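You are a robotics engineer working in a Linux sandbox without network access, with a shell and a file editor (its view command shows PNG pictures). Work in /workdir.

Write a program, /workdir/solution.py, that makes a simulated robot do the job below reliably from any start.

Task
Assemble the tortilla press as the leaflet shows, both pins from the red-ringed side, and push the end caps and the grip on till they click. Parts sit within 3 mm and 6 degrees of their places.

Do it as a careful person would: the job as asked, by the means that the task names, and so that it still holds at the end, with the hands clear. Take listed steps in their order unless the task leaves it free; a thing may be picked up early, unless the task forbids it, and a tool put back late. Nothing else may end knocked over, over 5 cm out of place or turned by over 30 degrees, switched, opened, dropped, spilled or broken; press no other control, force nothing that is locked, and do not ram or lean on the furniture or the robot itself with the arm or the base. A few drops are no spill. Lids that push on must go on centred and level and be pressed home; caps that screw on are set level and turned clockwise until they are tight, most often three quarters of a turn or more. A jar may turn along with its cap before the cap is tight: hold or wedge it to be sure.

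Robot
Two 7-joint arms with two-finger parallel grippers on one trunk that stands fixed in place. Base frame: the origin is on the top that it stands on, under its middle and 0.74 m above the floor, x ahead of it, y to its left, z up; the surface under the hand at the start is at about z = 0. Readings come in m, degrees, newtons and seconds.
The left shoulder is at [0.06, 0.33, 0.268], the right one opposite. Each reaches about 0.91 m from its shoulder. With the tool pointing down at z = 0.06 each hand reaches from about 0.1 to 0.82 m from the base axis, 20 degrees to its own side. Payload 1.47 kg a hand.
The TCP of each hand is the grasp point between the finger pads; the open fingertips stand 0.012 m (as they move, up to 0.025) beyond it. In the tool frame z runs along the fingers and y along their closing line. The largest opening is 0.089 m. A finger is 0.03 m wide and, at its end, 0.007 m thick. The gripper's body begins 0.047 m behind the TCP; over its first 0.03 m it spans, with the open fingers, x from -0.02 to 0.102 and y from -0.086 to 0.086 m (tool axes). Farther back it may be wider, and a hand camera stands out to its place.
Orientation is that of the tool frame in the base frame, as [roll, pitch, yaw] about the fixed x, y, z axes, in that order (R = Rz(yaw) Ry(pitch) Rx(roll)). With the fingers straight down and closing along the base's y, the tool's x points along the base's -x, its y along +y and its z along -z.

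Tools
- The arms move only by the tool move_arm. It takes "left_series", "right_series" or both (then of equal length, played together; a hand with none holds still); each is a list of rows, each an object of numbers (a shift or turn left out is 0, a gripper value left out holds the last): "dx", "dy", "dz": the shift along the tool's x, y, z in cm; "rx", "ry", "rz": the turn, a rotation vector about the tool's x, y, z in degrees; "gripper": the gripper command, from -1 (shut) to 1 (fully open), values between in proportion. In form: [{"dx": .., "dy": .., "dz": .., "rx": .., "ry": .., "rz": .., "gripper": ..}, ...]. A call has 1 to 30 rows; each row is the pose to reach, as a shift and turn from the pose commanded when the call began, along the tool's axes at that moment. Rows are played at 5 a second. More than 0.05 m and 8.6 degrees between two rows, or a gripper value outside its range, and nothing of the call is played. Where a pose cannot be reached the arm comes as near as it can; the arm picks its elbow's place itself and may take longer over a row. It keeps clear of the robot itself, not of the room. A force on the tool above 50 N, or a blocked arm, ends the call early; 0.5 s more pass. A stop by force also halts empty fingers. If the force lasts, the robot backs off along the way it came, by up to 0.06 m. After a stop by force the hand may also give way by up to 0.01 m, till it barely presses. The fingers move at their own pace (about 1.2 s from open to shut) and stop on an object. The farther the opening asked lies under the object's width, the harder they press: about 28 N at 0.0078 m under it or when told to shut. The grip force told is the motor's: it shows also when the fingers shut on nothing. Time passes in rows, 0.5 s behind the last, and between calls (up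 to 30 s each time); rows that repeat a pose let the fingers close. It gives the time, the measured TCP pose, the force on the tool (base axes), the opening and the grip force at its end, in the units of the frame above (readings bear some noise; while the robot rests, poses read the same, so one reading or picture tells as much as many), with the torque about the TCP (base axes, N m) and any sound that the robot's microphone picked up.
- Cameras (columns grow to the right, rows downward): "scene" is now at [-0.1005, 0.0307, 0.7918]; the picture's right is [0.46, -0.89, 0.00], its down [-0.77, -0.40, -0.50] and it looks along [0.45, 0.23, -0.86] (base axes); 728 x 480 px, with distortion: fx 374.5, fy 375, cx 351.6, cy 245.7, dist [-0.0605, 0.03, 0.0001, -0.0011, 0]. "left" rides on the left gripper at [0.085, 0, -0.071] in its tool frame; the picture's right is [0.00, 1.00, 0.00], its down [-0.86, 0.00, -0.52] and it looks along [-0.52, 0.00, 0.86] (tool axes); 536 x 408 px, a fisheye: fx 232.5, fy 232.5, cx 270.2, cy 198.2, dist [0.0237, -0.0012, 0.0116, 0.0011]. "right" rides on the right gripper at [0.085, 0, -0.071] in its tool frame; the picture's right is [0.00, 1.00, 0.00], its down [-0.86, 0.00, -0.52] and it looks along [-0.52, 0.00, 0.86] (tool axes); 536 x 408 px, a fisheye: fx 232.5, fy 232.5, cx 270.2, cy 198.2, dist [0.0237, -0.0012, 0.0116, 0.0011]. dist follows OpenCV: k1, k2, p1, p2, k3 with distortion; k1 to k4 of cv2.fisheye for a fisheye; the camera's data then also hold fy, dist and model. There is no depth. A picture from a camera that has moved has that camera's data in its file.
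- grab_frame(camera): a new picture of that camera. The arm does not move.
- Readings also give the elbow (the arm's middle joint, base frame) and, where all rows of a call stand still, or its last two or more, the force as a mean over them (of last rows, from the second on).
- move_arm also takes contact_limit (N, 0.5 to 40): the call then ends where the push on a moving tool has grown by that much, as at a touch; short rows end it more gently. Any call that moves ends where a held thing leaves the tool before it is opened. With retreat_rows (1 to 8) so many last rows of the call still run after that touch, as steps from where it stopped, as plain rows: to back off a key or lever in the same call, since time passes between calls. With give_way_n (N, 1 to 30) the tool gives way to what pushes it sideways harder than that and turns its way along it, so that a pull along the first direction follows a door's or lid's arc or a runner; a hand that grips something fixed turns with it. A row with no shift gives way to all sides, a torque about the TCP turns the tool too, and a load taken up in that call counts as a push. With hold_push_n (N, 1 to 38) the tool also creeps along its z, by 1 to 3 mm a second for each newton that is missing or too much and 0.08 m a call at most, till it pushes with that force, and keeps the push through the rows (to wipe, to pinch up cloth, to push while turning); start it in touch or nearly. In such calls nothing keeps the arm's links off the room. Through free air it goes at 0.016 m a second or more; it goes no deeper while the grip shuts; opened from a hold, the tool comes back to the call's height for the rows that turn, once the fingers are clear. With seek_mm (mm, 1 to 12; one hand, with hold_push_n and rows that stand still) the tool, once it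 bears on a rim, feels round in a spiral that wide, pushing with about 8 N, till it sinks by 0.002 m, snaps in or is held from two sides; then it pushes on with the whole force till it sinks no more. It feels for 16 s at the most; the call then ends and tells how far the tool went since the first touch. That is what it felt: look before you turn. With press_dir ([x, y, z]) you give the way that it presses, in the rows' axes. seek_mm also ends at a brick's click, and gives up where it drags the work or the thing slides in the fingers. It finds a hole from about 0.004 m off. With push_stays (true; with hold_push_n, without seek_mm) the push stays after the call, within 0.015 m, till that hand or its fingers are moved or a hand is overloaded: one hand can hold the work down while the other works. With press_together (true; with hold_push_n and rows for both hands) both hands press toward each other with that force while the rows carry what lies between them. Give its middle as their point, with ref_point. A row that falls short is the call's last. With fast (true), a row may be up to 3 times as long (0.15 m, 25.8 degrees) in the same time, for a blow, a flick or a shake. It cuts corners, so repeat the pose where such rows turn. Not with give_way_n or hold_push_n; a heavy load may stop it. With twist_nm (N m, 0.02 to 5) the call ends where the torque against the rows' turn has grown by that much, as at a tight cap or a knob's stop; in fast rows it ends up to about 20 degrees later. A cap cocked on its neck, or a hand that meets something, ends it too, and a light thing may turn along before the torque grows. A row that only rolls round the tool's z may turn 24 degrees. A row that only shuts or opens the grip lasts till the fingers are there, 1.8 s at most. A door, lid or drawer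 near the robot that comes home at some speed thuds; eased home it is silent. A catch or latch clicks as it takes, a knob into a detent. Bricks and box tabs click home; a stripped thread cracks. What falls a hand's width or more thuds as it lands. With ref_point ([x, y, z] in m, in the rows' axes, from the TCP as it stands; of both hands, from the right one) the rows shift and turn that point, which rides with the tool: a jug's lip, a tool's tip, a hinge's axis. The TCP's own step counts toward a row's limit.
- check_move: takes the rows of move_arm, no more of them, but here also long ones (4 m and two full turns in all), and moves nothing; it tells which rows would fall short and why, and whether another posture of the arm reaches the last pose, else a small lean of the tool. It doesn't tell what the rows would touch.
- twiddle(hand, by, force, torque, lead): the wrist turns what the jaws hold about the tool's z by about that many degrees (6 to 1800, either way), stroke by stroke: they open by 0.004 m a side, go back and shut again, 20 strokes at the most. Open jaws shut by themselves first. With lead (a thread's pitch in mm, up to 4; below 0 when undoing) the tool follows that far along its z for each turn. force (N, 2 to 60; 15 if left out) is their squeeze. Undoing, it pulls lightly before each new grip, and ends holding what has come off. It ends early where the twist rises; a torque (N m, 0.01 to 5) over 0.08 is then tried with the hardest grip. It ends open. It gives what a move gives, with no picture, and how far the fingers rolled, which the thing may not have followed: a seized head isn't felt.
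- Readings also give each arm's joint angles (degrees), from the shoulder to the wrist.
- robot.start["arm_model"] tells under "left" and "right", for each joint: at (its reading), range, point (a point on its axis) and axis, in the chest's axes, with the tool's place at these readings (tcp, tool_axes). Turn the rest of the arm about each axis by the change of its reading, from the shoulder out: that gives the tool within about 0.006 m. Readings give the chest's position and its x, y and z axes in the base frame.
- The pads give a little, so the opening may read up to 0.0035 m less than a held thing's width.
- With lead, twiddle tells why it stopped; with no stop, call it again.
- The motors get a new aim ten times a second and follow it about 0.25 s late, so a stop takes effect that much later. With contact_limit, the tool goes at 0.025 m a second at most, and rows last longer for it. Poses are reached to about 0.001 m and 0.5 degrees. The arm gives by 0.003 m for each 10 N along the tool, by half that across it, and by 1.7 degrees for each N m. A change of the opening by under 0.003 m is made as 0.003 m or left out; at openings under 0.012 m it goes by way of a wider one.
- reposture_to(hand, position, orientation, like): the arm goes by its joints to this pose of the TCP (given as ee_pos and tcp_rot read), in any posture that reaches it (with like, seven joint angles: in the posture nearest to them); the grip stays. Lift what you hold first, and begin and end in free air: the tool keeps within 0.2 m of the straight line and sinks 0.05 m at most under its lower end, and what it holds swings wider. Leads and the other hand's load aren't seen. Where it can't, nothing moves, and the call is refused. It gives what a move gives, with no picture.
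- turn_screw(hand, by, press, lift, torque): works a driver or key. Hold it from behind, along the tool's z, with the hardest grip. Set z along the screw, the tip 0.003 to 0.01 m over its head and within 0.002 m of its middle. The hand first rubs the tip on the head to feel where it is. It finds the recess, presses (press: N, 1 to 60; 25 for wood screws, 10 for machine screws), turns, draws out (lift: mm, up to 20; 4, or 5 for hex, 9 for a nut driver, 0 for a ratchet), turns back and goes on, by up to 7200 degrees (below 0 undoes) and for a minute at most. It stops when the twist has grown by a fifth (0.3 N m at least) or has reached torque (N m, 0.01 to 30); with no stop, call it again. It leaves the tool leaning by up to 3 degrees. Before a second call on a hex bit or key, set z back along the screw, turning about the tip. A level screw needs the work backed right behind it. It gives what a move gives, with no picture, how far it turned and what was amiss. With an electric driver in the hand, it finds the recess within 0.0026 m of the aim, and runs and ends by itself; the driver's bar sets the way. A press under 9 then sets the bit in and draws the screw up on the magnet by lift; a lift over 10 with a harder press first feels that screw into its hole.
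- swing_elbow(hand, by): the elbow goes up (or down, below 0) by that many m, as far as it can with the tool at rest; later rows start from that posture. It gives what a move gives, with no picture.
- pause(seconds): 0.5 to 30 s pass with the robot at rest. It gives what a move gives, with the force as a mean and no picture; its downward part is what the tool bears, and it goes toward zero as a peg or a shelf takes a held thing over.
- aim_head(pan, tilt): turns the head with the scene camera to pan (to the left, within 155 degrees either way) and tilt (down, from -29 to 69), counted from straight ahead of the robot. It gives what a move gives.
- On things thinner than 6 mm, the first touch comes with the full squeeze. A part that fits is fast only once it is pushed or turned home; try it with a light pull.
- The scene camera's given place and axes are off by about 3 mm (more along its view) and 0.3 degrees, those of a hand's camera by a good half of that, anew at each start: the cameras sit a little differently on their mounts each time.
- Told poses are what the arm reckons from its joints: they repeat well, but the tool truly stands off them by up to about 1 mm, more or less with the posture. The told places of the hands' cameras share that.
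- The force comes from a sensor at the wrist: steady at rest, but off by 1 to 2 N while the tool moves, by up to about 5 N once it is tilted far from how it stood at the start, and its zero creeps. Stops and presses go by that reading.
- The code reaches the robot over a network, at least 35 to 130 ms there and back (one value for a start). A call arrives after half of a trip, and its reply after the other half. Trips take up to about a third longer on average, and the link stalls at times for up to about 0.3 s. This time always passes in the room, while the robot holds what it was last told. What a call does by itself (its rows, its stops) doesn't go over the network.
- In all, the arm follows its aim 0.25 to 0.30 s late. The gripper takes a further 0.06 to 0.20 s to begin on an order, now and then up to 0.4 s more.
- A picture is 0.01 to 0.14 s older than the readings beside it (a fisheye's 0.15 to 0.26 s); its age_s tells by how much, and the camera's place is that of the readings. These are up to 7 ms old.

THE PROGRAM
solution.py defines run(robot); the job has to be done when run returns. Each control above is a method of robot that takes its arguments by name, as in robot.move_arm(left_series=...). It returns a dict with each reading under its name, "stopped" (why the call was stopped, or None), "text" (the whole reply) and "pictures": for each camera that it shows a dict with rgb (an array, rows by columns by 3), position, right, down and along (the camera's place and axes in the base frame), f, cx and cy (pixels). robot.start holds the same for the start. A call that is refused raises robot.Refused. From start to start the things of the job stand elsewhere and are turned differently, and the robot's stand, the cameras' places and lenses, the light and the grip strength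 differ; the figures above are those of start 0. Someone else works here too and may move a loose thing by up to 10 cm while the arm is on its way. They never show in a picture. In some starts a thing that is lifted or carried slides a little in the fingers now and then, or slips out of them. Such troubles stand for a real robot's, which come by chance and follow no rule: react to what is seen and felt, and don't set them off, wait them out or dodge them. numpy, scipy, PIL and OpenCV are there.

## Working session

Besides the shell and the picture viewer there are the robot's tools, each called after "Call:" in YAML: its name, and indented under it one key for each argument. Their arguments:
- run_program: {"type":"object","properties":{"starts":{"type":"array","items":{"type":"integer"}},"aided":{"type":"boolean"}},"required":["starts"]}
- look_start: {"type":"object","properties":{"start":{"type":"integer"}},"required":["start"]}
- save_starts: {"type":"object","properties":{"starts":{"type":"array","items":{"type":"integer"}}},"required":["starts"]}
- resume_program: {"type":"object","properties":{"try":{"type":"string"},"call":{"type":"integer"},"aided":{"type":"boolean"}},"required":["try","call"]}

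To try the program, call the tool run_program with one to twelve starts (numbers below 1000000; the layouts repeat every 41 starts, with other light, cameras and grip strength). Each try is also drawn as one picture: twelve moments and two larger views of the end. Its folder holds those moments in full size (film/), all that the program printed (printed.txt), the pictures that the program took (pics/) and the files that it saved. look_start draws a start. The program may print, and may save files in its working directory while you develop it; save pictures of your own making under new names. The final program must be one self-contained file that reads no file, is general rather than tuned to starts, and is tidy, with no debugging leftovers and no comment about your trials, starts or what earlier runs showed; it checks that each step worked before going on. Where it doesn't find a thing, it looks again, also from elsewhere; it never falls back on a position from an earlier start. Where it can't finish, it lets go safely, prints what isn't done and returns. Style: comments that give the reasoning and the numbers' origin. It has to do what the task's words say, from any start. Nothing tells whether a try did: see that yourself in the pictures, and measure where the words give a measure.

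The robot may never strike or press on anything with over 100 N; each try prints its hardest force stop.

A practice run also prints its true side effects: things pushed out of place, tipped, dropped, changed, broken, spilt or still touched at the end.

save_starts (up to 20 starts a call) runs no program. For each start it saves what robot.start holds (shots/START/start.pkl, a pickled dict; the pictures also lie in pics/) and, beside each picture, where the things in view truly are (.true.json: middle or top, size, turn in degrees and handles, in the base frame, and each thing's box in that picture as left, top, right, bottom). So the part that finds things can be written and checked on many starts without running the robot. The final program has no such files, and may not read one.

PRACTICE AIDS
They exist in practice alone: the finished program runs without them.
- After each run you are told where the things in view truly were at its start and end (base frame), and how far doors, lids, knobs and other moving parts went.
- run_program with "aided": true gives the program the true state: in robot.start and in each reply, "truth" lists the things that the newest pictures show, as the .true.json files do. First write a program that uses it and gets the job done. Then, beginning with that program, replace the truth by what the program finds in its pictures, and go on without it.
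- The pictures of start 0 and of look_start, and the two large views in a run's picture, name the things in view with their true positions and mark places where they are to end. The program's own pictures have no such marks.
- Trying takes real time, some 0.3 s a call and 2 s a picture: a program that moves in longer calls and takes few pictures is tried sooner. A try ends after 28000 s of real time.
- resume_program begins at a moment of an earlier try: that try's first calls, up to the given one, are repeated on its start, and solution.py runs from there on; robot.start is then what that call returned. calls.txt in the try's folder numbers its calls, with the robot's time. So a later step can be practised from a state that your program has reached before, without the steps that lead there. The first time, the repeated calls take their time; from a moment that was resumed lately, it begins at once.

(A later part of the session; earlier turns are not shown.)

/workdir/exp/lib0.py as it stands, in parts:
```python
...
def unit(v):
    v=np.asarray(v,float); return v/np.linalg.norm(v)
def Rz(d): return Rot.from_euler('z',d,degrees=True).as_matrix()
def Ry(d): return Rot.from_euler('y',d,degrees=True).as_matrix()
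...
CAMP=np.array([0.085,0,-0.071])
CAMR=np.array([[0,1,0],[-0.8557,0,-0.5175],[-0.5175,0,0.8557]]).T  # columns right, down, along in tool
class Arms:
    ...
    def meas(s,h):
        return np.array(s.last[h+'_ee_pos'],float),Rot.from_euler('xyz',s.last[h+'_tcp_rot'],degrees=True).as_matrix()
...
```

View /tmp/a0.png

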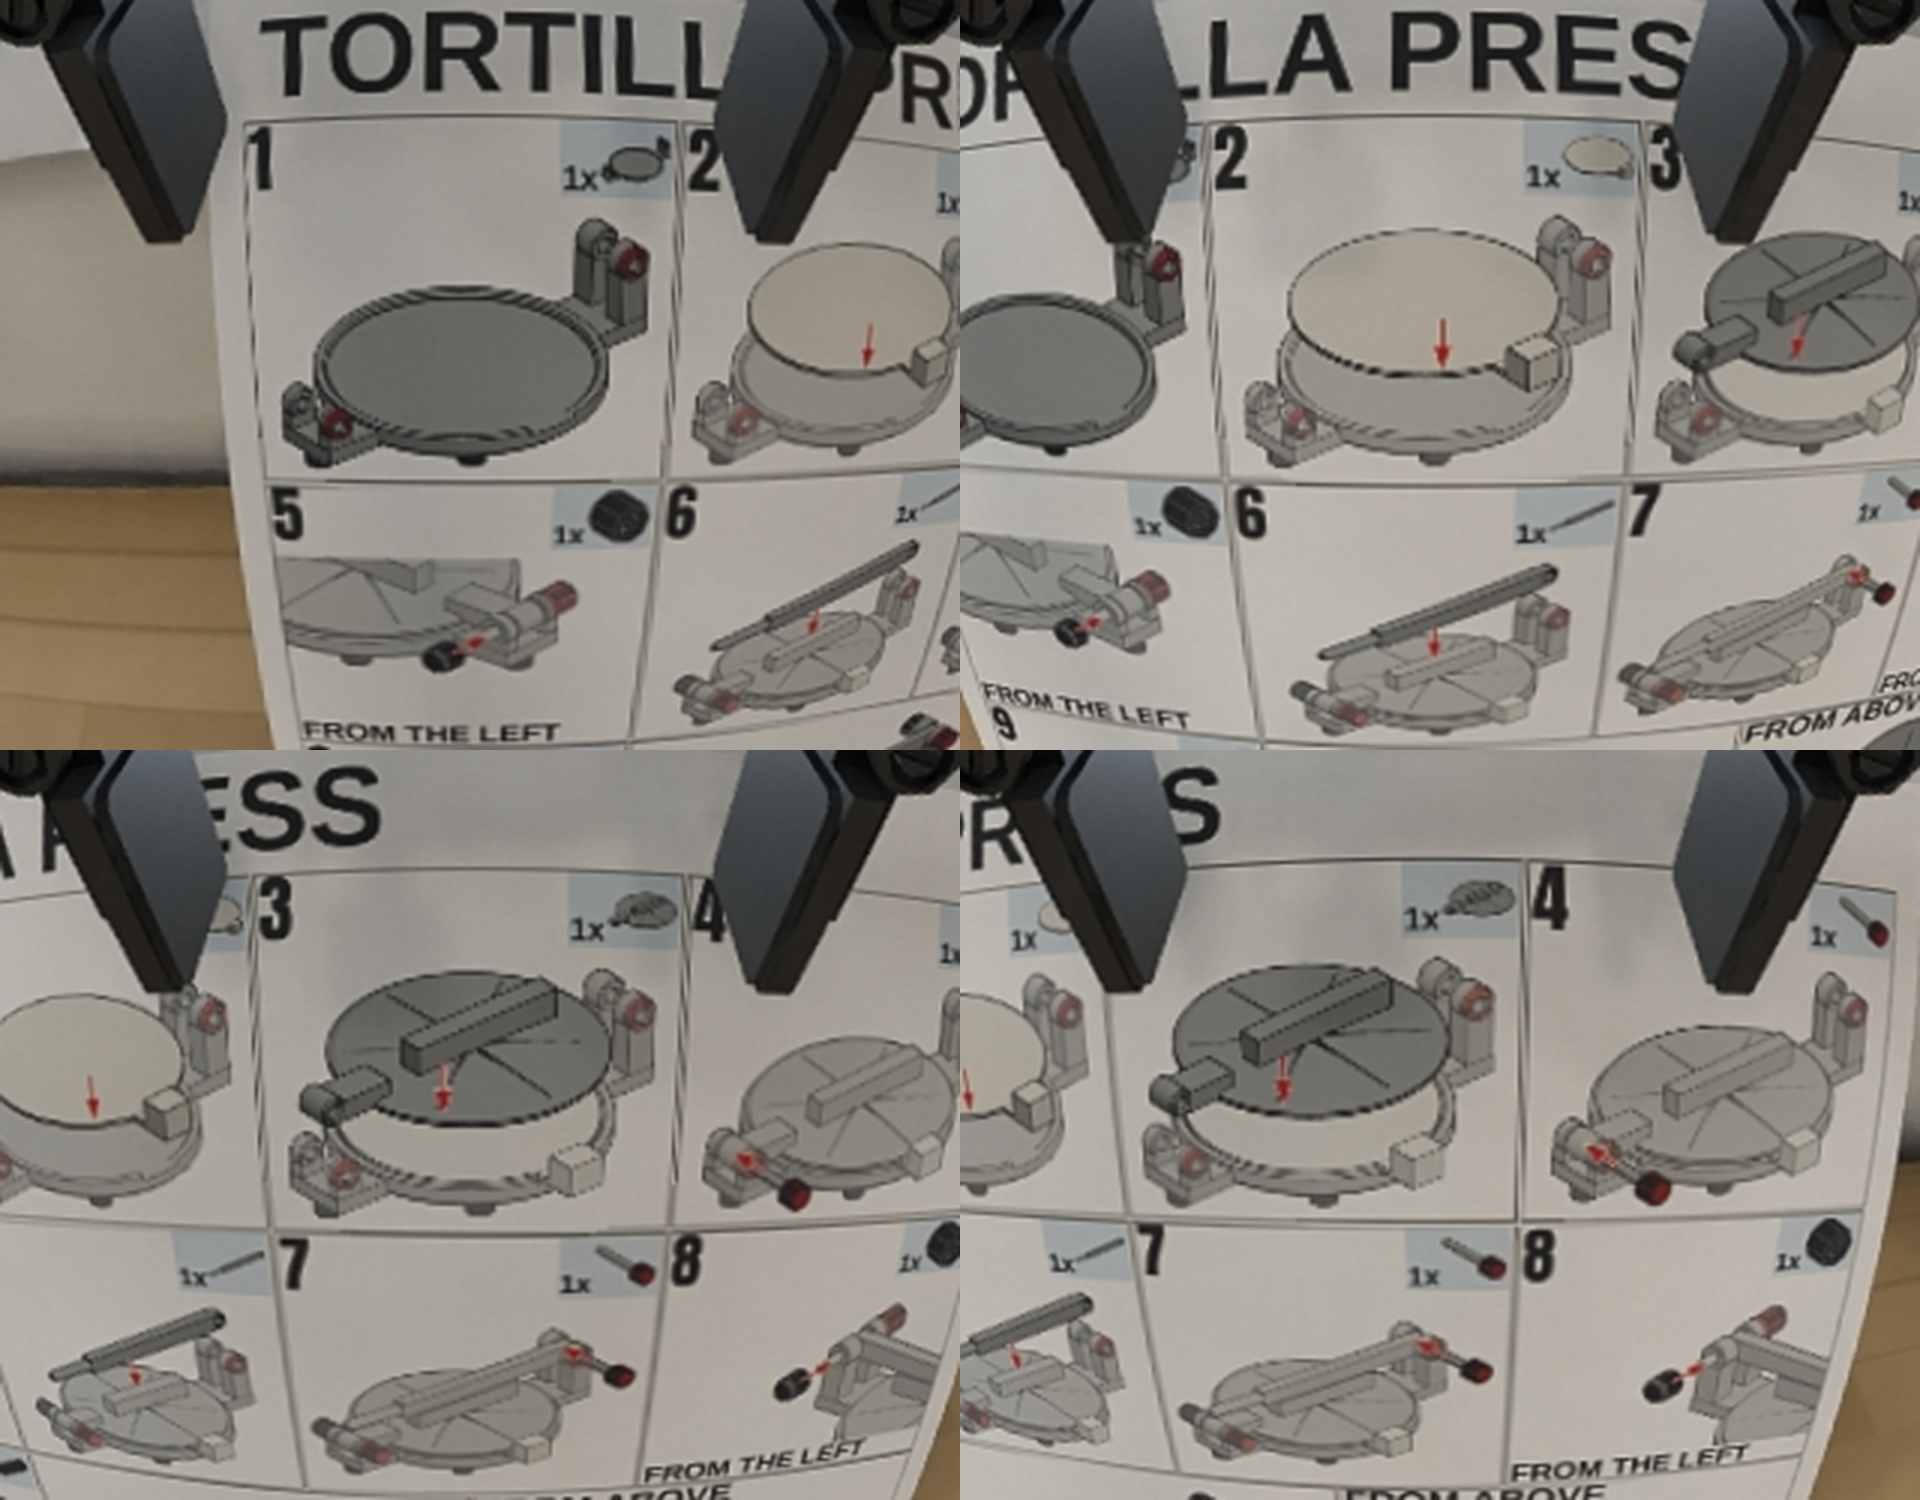

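View /tmp/a2.png

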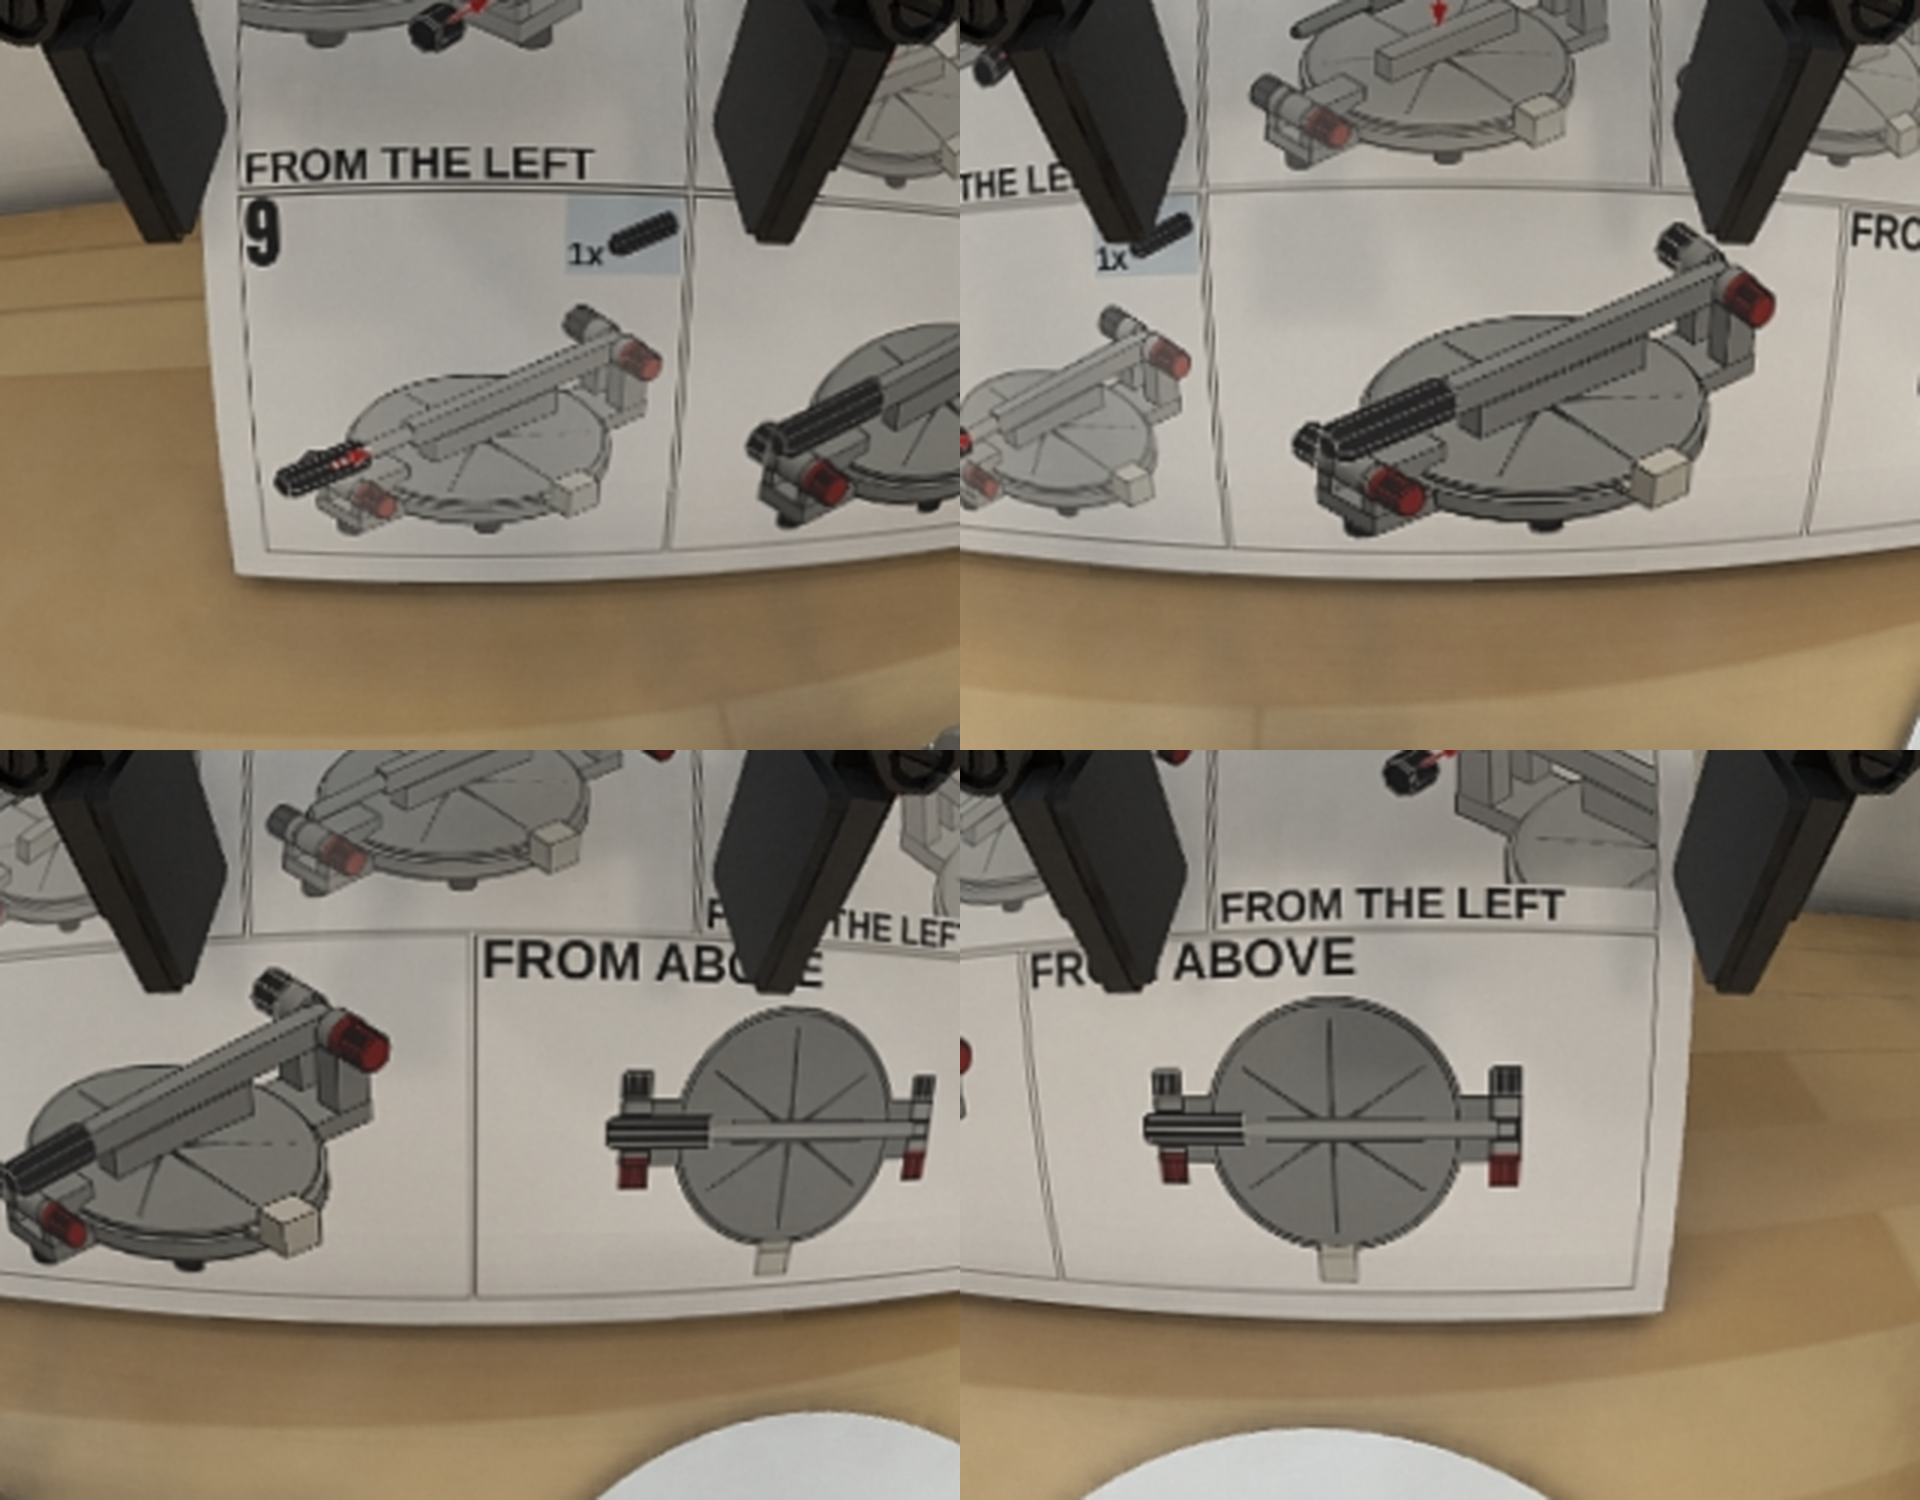

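```bash
cd /workdir; grep -A12 '== 40' layouts.txt; grep -A12 '== 22' layouts.txt; cat >> exp/lib0.py <<'E'
FLIP=np.diag([1.,-1,-1])
SH={'left':np.array([0.06,0.33]),'right':np.array([0.06,-0.33])}
def wrap(a): return (a+180)%360-180
def ori(yaw,tilt=0):
    # yaw: where the tool's x (camera side) points; tilt>0 leans the hand's body toward the camera side
    return Rz(yaw)@Ry(tilt)@FLIP
def az(h,p): return np.degrees(np.arctan2(p[1]-SH[h][1],p[0]-SH[h][0]))
def path(A,h,P,grip=None,**kw):
    while P:
        ch,P=P[:30],P[30:]
        p0,R0=A.cmd[h]; rows=[]
        for q,Q in ch:
            d=R0.T@(q-p0)*100; r=Rot.from_matrix(R0.T@Q).as_rotvec(degrees=True)
            row={k:float(v) for k,v in zip(('dx','dy','dz','rx','ry','rz'),(*d,*r))}
            if grip is not None: row['gripper']=float(grip)
            rows.append(row)
        A.last=A.r.move_arm(**{h+'_series':rows},**kw); A.cmd[h]=ch[-1]
        if A.last['stopped']:
            print('STOP',A.last['stopped']); A.cmd[h]=A.meas(h); return A.last
    pm,Rm=A.meas(h)
    if np.linalg.norm(pm-ch[-1][0])>0.003: print('off',h,pm-ch[-1][0],A.last[h+'_joint angles']); A.cmd[h]=(pm,Rm)
    return A.last
def travel(A,h,p,yaw,tilt=0,zs=0.18,grip=None):
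    p=np.asarray(p,float); p0,R0=A.cmd[h]
    y0=np.degrees(np.arctan2(-R0[0,1],R0[1,1]))+180; t0=np.degrees(np.arcsin(-R0[2,0]))
    j7=A.last[h+'_joint angles'][6]*(-1 if h=='right' else 1)
    r0=wrap(y0-az(h,p0)); r0+=360*round((j7-r0)/360)
    y0=az(h,p0)+r0; y1=az(h,p)+wrap(yaw-az(h,p))
    W=[(p0,y0,t0),(np.array([*p0[:2],max(zs,p0[2])]),y0,t0),(np.array([*p[:2],max(zs,p[2])]),y1,tilt),(p,y1,tilt)]
    P=[]
    for a,b in zip(W,W[1:]):
        n=int(max(np.ceil(np.linalg.norm(b[0]-a[0])/0.04-1e-6),np.ceil(np.hypot(b[1]-a[1],b[2]-a[2])/8-1e-6)))
        for i in range(1,n+1):
            f=i/n; P.append((a[0]+(b[0]-a[0])*f,ori(a[1]+(b[1]-a[1])*f,a[2]+(b[2]-a[2])*f)))
    P.append((p,ori(yaw,tilt)))
    P.append((p,ori(yaw,tilt)))
    return path(A,h,P,grip=grip)
def view(A,h,target,yaw,tilt,dist,tag='',zs=0.18,up=0):
    R=ori(yaw,tilt); al=R@CAMR[:,2]; al=al-np.tan(np.radians(up))*(R@CAMR[:,1]); al=unit(al)
    p=np.asarray(target)-al*dist-R@CAMP
    travel(A,h,p,yaw,tilt,zs)
    r=A.r.grab_frame(camera=h)
    print('view',tag,h,p,yaw,tilt,A.last[h+'_joint angles'])
    return r['pictures'][h]
E
cat > exp/e2.py <<'E'
def run(robot):
    A=Arms(robot)
    T={}
    for t in robot.start['truth']: T.setdefault(t['name'],[]).append(t)
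    def loc(name,v,i=0):
        t=T[name][i]; c=np.array(t['centre']); c[2]=0
        return c+Rz(t['yaw'])@np.array(v)
    B='tortilla press base'
    travel(A,'left',[0.3,0.5,0.3],150,0)
    h='right'
    view(A,h,loc(B,[0,0,0.02]),170,-30,0.24,'base top')
    view(A,h,loc(B,[0,-0.11,0.03]),170,-30,0.13,'hinge top',up=10)
    view(A,h,loc(B,[0,0.11,0.06]),170,-30,0.13,'post top',up=10)
    view(A,h,loc(B,[0,-0.11,0.03]),170,20,0.13,'hinge front',up=15)
    view(A,h,loc(B,[0,0.11,0.05]),170,20,0.14,'post front',up=15)
    for y in (90,-90):
        view(A,h,loc(B,[0,-0.11,0.03]),y,25,0.13,'hinge side',up=20)
        view(A,h,loc(B,[0,0.0,0.02]),y,20,0.2,'base side',up=15)
        view(A,h,loc(B,[0,0.11,0.055]),y,25,0.13,'post side',up=20)
    view(A,h,loc(B,[0,-0.11,0.03]),0,20,0.14,'hinge back',up=15)
    L='press liner'
    view(A,h,loc(L,[0,0,0.0]),0,-30,0.2,'liner top')
    view(A,h,loc(L,[0.085,0,0.01]),0,-30,0.13,'liner tab top',up=10)
    view(A,h,loc(L,[0.085,0,0.01]),-90,20,0.13,'liner tab side',up=20)
    c=np.array(T['pin rest'][0]['centre']) if 'pin rest' in T else np.array(T['press pin'][0]['centre'])
    view(A,h,c+[0,0,0.01],0,-30,0.13,'pins top',up=10)
    view(A,h,c+[0,0,0.01],0,20,0.13,'pins',up=20)
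    view(A,h,c+[0,0,0.01],90,20,0.13,'pins',up=20)
    view(A,h,c+[0,0,0.01],-90,20,0.13,'pins',up=20)
    t=T['end cap'][0]
    view(A,h,t['centre'],t['yaw']+90,-25,0.125,'cap top',up=10)
    view(A,h,t['centre'],t['yaw']+90,20,0.11,'cap',up=15)
    view(A,h,t['centre'],t['yaw']-90,20,0.11,'cap',up=15)
    view(A,h,t['centre'],t['yaw']+180,20,0.11,'cap',up=15)
    travel(A,h,[0.3,-0.5,0.3],0,0)
    h='left'
    Pn='pressing plate'
    view(A,h,loc(Pn,[0,0,0.01]),-170,-30,0.2,'plate top')
    view(A,h,loc(Pn,[0,-0.09,0.015]),-170,-30,0.13,'lug top',up=10)
    view(A,h,loc(Pn,[0,-0.09,0.015]),90,25,0.12,'lug side',up=20)
    view(A,h,loc(Pn,[0,0,0.015]),90,20,0.17,'plate side',up=20)
    view(A,h,loc(Pn,[0,-0.09,0.015]),-90,25,0.12,'lug side',up=20)
    t=T['press lever'][0]
    view(A,h,t['centre'],90,-30,0.2,'lever top')
    for s in (0.11,-0.09):
        view(A,h,loc('press lever',[0,s,0.008]),90,-30,0.13,'lever end top',up=10)
        view(A,h,loc('press lever',[0,s,0.008]),-90,20,0.12,'lever end side',up=20)
    t=T['lever grip'][0]
    view(A,h,t['centre'],90,-30,0.13,'grip top',up=10)
    view(A,h,t['centre'],t['yaw']+90,20,0.13,'grip',up=20)
    view(A,h,t['centre'],t['yaw']-90,20,0.13,'grip',up=20)
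E
cat exp/lib0.py exp/e2.py > solution.py
```

```text
== 40 [0.3827, 0.0813, 0.2879] [0.4196, -0.3116, 0.2782] [-1.2, 60.0] [0.0001, -0.0, 0.268] [-0.0934 -0.0014  0.7915] [0.06, 0.33, 0.0]
    end cap [0.2, -0.412, 0.01] [0.021, 0.021, 0.018] -126.0 87
    end cap [0.214, -0.328, 0.01] [0.021, 0.021, 0.018] -85.0 87
    leaflet [0.684, -0.05, 0.133] [0.42, 0.193, 0.265] -90.0 0
    lever grip [0.499, 0.382, 0.011] [0.023, 0.023, 0.075] -80.0 89
    pin rest [0.399, -0.41, 0.011] [0.05, 0.1, 0.022] -105.0 0
    press lever [0.379, 0.322, 0.008] [0.012, 0.016, 0.242] -89.0 90
    press liner [0.414, -0.268, 0.011] [0.192, 0.159, 0.022] -179.0 0
    press pin [0.369, -0.409, 0.02] [0.02, 0.02, 0.077] -15.0 90
    press pin [0.426, -0.424, 0.02] [0.02, 0.02, 0.077] 165.0 90
    pressing plate [0.446, 0.169, 0.013] [0.168, 0.208, 0.026] -79.0 0
    tortilla press base [0.331, -0.061, 0.036] [0.176, 0.251, 0.072] 90.0 0
== 41 [0.4153, 0.4877, 0.2824] [0.3904, 0.0318, 0.275] [26.4, 60.6] [0.0, 0.0, 0.268] [-0.101   0.0293  0.7908] [0.06, 0.33, 0.0]
== 22 [0.4628, 0.0114, 0.3329] [0.3908, -0.4438, 0.2878] [-10.7, 58.6] [0.0001, 0.0003, 0.268] [-0.0929 -0.0126  0.7932] [0.06, 0.33, 0.0]
    end cap [0.278, -0.453, 0.01] [0.021, 0.021, 0.018] -114.0 87
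    end cap [0.295, -0.383, 0.01] [0.021, 0.021, 0.018] -113.0 87
    leaflet [0.684, -0.15, 0.133] [0.42, 0.193, 0.265] -90.0 0
    lever grip [0.318, 0.274, 0.011] [0.023, 0.023, 0.075] -77.0 89
    pin rest [0.433, -0.524, 0.011] [0.05, 0.1, 0.022] -68.0 0
    press lever [0.317, 0.195, 0.008] [0.012, 0.016, 0.242] -90.0 90
    press liner [0.426, -0.364, 0.011] [0.192, 0.159, 0.022] -177.0 0
    press pin [0.408, -0.541, 0.02] [0.02, 0.02, 0.077] 22.0 90
    press pin [0.463, -0.519, 0.02] [0.02, 0.02, 0.077] -158.0 90
    pressing plate [0.431, 0.05, 0.013] [0.168, 0.208, 0.026] -99.0 0
    tortilla press base [0.44, -0.161, 0.036] [0.176, 0.251, 0.072] -90.0 0
== 23 [0.0683, 0.7305, 0.3529] [0.4616, 0.0329, 0.2653] [20.5, 62.8] [-0.0, -0.0, 0.2679] [-0.1007  0.0222  0.7884] [0.06, 0.33, 0.0]
```

Call:
run_program:
  starts: [22]
  aided: true

```text
start 22: the program ran to its end; ended at 201 s after 86 calls; force stops 0; side effects: none; picture: runs/006_start22/film.png
truly, at the start (base frame, m): tortilla press base middle [0.44, -0.161, 0.036], turned -90.0 degrees; press liner middle [0.426, -0.364, 0.011], turned -177.0 degrees; pressing plate middle [0.431, 0.05, 0.013], turned -99.0 degrees; press lever middle [0.317, 0.195, 0.008], turned -90.0 degrees; press pin middle [0.408, -0.541, 0.02], turned 22.0 degrees; press pin middle [0.463, -0.519, 0.02], turned -158.0 degrees; lever grip middle [0.318, 0.274, 0.011], turned -77.0 degrees; end cap middle [0.295, -0.383, 0.01], turned -113.0 degrees; end cap middle [0.278, -0.453, 0.01], turned -114.0 degrees; pin rest middle [0.433, -0.524, 0.011], turned -68.0 degrees; leaflet middle [0.684, -0.15, 0.133], turned -90.0 degrees
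truly, at the end (base frame, m): tortilla press base middle [0.44, -0.161, 0.036], turned -90.0 degrees; press liner middle [0.426, -0.364, 0.011], turned -177.0 degrees; pressing plate middle [0.431, 0.05, 0.013], turned -99.0 degrees; press lever middle [0.317, 0.195, 0.008], turned -90.0 degrees; press pin middle [0.408, -0.541, 0.02], turned 22.0 degrees; press pin middle [0.463, -0.519, 0.02], turned -158.0 degrees; lever grip middle [0.318, 0.274, 0.011], turned -77.0 degrees; end cap middle [0.295, -0.383, 0.01], turned -113.0 degrees; end cap middle [0.278, -0.453, 0.01], turned -114.0 degrees; pin rest middle [0.433, -0.524, 0.011], turned -68.0 degrees; stove front left knob middle [0.186, -0.885, 0.117], turned to 180.0 degrees (shut 180.0, open 0.0)
truly, parts that move: stove front left knob turns from 180 (shut) to 0 (open) degrees: 180 at the start, 180 to 180 on the way, 180 at the end
3  -0.3684  0.0345] 0 -30 [-26.9, -29.2, -28.6, 179.5, -127.4, -13.9, 75.0]
off right [-0.0094 -0.0071  0.0955] [-120.5, -64.4, 71.7, 137.8, -121.3, -94.8, 175.4]
view liner tab side right [ 0.3411 -0.3316  0.0836] -90 20 [-120.5, -64.4, 71.7, 137.8, -121.3, -94.8, 175.4]
view pins top right [ 0.3749 -0.524   0.0455] 0 -30 [-112.5, 24.8, 57.7, 144.1, -138.8, -7.8, 79.4]
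view pins right [ 0.3961 -0.524   0.0946] 0 20 [-163.3, -61.4, 108.7, 95.4, -137.4, -78.6, 115.9]
view pins right [ 0.433  -0.5609  0.0946] 90 20 [-152.0, -44.2, 110.4, 110.1, -145.3, -44.4, 35.7]
off right [-0.0009 -0.0109  0.0856] [-171.8, -52.8, 110.7, 88.3, -130.7, -94.1, 175.9]
view pins right [ 0.433  -0.4871  0.0946] -90 20 [-171.8, -52.8, 110.7, 88.3, -130.7, -94.1, 175.9]
off right [ 0.0222 -0.0159  0.1457] [-71.7, -54.0, 31.6, 160.2, -140.2, -55.4, 140.8]
view cap top right [ 0.244  -0.3614  0.0344] -23.0 -25 [-71.7, -54.0, 31.6, 160.2, -140.2, -55.4, 140.8]
view cap right [ 0.2589 -0.3677  0.0612] -23.0 20 [-134.2, -38.3, 105.7, 140.8, -139.7, -58.7, 140.7]
view cap right [ 0.3311 -0.3983  0.0612] -203.0 20 [-58.6, -10.0, 40.6, 155.0, -160.5, -13.5, -12.3]
view cap right [ 0.2797 -0.4191  0.0612] 67.0 20 [-109.1, -53.3, 86.5, 148.0, -132.1, -47.3, 51.5]
view plate top left [0.4645 0.0559 0.106 ] -170 -30 [45.7, 33.1, -24.4, 94.9, 28.6, 83.4, -158.9]
view lug top left [0.3993 0.0742 0.0395] -170 -30 [49.7, 28.4, -23.3, 114.6, 30.5, 68.3, -162.3]
view lug side left [0.3421 0.0278 0.0835] 90 25 [48.9, -1.3, -4.2, 150.1, 54.2, 21.5, 85.3]
view plate side left [0.431  0.0338 0.1228] 90 20 [38.5, 4.1, -4.4, 134.6, 31.1, 33.9, 99.2]
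view lug side left [0.3421 0.1003 0.0835] -90 25 [40.5, 7.6, 7.8, 133.2, -20.1, 59.9, -28.4]
view lever top left [0.317 0.161 0.104] 90 -30 [5.8, -2.7, 41.0, 142.0, -20.4, 64.2, 149.3]
view lever end top left [0.427  0.1369 0.0325] 90 -30 [8.7, 26.6, 31.5, 121.7, -40.7, 64.2, 157.5]
view lever end side left [0.427  0.2371 0.073 ] -90 20 [17.6, 4.4, 5.1, 140.1, -26.4, 46.9, -47.2]
view lever end top left [0.227  0.1369 0.0325] 90 -30 [-32.1, -41.0, 98.7, 149.1, 30.2, 58.4, 125.0]
view lever end side left [0.227  0.2371 0.073 ] -90 20 [44.0, -30.0, -0.5, 171.8, -18.4, 53.6, -33.4]
view grip top left [0.318  0.2159 0.0355] 90 -30 [-59.2, -16.3, 100.8, 152.6, -9.8, 44.3, 137.6]
view grip left [0.2821 0.2657 0.0846] 13.0 20 [12.4, -17.0, -2.6, 159.0, 8.1, 56.9, 17.4]
view grip left [0.3539 0.2823 0.0846] -167.0 20 [31.6, -29.4, -29.9, 173.2, -58.4, 23.2, -111.6]
```

```bash
cd /workdir; cat runs/006_start22/printed.txt | cut -c1-170 | head -24; cat > tools/mont.py <<'E'
import sys,glob
from PIL import Image,ImageDraw
def mont(files,out,cols=3,crop=(118,20,418,260),s=2.2,rot=True):
    w,h=int((crop[2]-crop[0])*s),int((crop[3]-crop[1])*s)
    W=Image.new('RGB',(w*cols,h*((len(files)+cols-1)//cols)))
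    for i,f in enumerate(files):
        im=Image.open(f).convert('RGB').crop(crop).resize((w,h),Image.LANCZOS)
        if rot: im=im.rotate(180)
        ImageDraw.Draw(im).text((4,4),f.split('/')[-1],fill=(255,255,0))
        W.paste(im,((i%cols)*w,(i//cols)*h))
    W.save(out)
E
cd tools; python3 -c "
from mont import *
f=[x for x in sorted(glob.glob('../runs/006_start22/pics/*.png')) if '/000_' not in x]
print(len(f))
mont(f[:6],'/tmp/a0.png');mont(f[6:12],'/tmp/a1.png');mont(f[12:23],'/tmp/a2.png',4,s=1.6);mont(f[23:],'/tmp/a3.png',4,s=1.6)
"
```

```text
view base top right [ 0.4727 -0.1668  0.156 ] 170 -30 [23.5, 21.2, -9.8, 101.2, 15.1, 86.1, -161.2]
view hinge top right [ 0.3872 -0.1711  0.0545] 170 -30 [24.3, 16.9, -6.3, 126.4, 16.9, 64.8, -163.1]
off right [0.0024 0.0013 0.0066] [17.2, 51.7, -9.5, 62.3, 16.8, 92.4, -163.7]
view post top right [ 0.6072 -0.1711  0.0845] 170 -30 [17.2, 51.7, -9.5, 62.3, 16.8, 92.4, -163.7]
off right [-0.0028 -0.0016  0.0062] [28.6, -19.8, 4.1, 163.6, -24.3, 26.1, -116.4]
view hinge front right [ 0.357  -0.1658  0.0973] 170 20 [28.6, -19.8, 4.1, 163.6, -24.3, 26.1, -116.4]
view post front right [ 0.5712 -0.1647  0.1254] 170 20 [26.9, 11.3, -7.3, 127.3, -20.4, 25.1, -133.0]
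view hinge side right [ 0.33   -0.1913  0.1065] 90 25 [31.2, -8.3, 8.4, 147.6, -21.0, 58.6, -36.9]
view base side right [ 0.44   -0.1471  0.1438] 90 20 [28.3, 5.3, 5.6, 124.7, -19.3, 62.6, -45.1]
view post side right [ 0.55   -0.1913  0.1315] 90 25 [26.3, 21.2, -1.4, 106.2, -24.4, 65.4, -52.5]
view hinge side right [ 0.33   -0.1307  0.1065] -90 25 [29.3, -19.2, -0.9, 162.3, 43.5, 32.1, 81.8]
view base side right [ 0.44   -0.1749  0.1438] -90 20 [18.3, -6.9, -3.6, 141.7, 27.9, 43.5, 84.1]
view post side right [ 0.55   -0.1307  0.1315] -90 25 [17.0, 14.9, -2.7, 118.0, 35.6, 46.3, 79.4]
view hinge back right [ 0.3085 -0.161   0.1054] 0 20 [26.2, -7.1, 2.0, 145.4, 10.7, 59.8, 20.9]
view liner top right [ 0.392 -0.364  0.096] 0 -30 [1.1, -20.5, -16.4, 178.2, -17.4, -8.0, 1.8]
off right [0.0014 0.     0.0446] [-26.9, -29.2, -28.6, 179.5, -127.4, -13.9, 75.0]
view liner tab top right [ 0.283  -0.3684  0.0345] 0 -30 [-26.9, -29.2, -28.6, 179.5, -127.4, -13.9, 75.0]
off right [-0.0094 -0.0071  0.0955] [-120.5, -64.4, 71.7, 137.8, -121.3, -94.8, 175.4]
view liner tab side right [ 0.3411 -0.3316  0.0836] -90 20 [-120.5, -64.4, 71.7, 137.8, -121.3, -94.8, 175.4]
view pins top right [ 0.3749 -0.524   0.0455] 0 -30 [-112.5, 24.8, 57.7, 144.1, -138.8, -7.8, 79.4]
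view pins right [ 0.3961 -0.524   0.0946] 0 20 [-163.3, -61.4, 108.7, 95.4, -137.4, -78.6, 115.9]
view pins right [ 0.433  -0.5609  0.0946] 90 20 [-152.0, -44.2, 110.4, 110.1, -145.3, -44.4, 35.7]
off right [-0.0009 -0.0109  0.0856] [-171.8, -52.8, 110.7, 88.3, -130.7, -94.1, 175.9]
view pins right [ 0.433  -0.4871  0.0946] -90 20 [-171.8, -52.8, 110.7, 88.3, -130.7, -94.1, 175.9]
36
```

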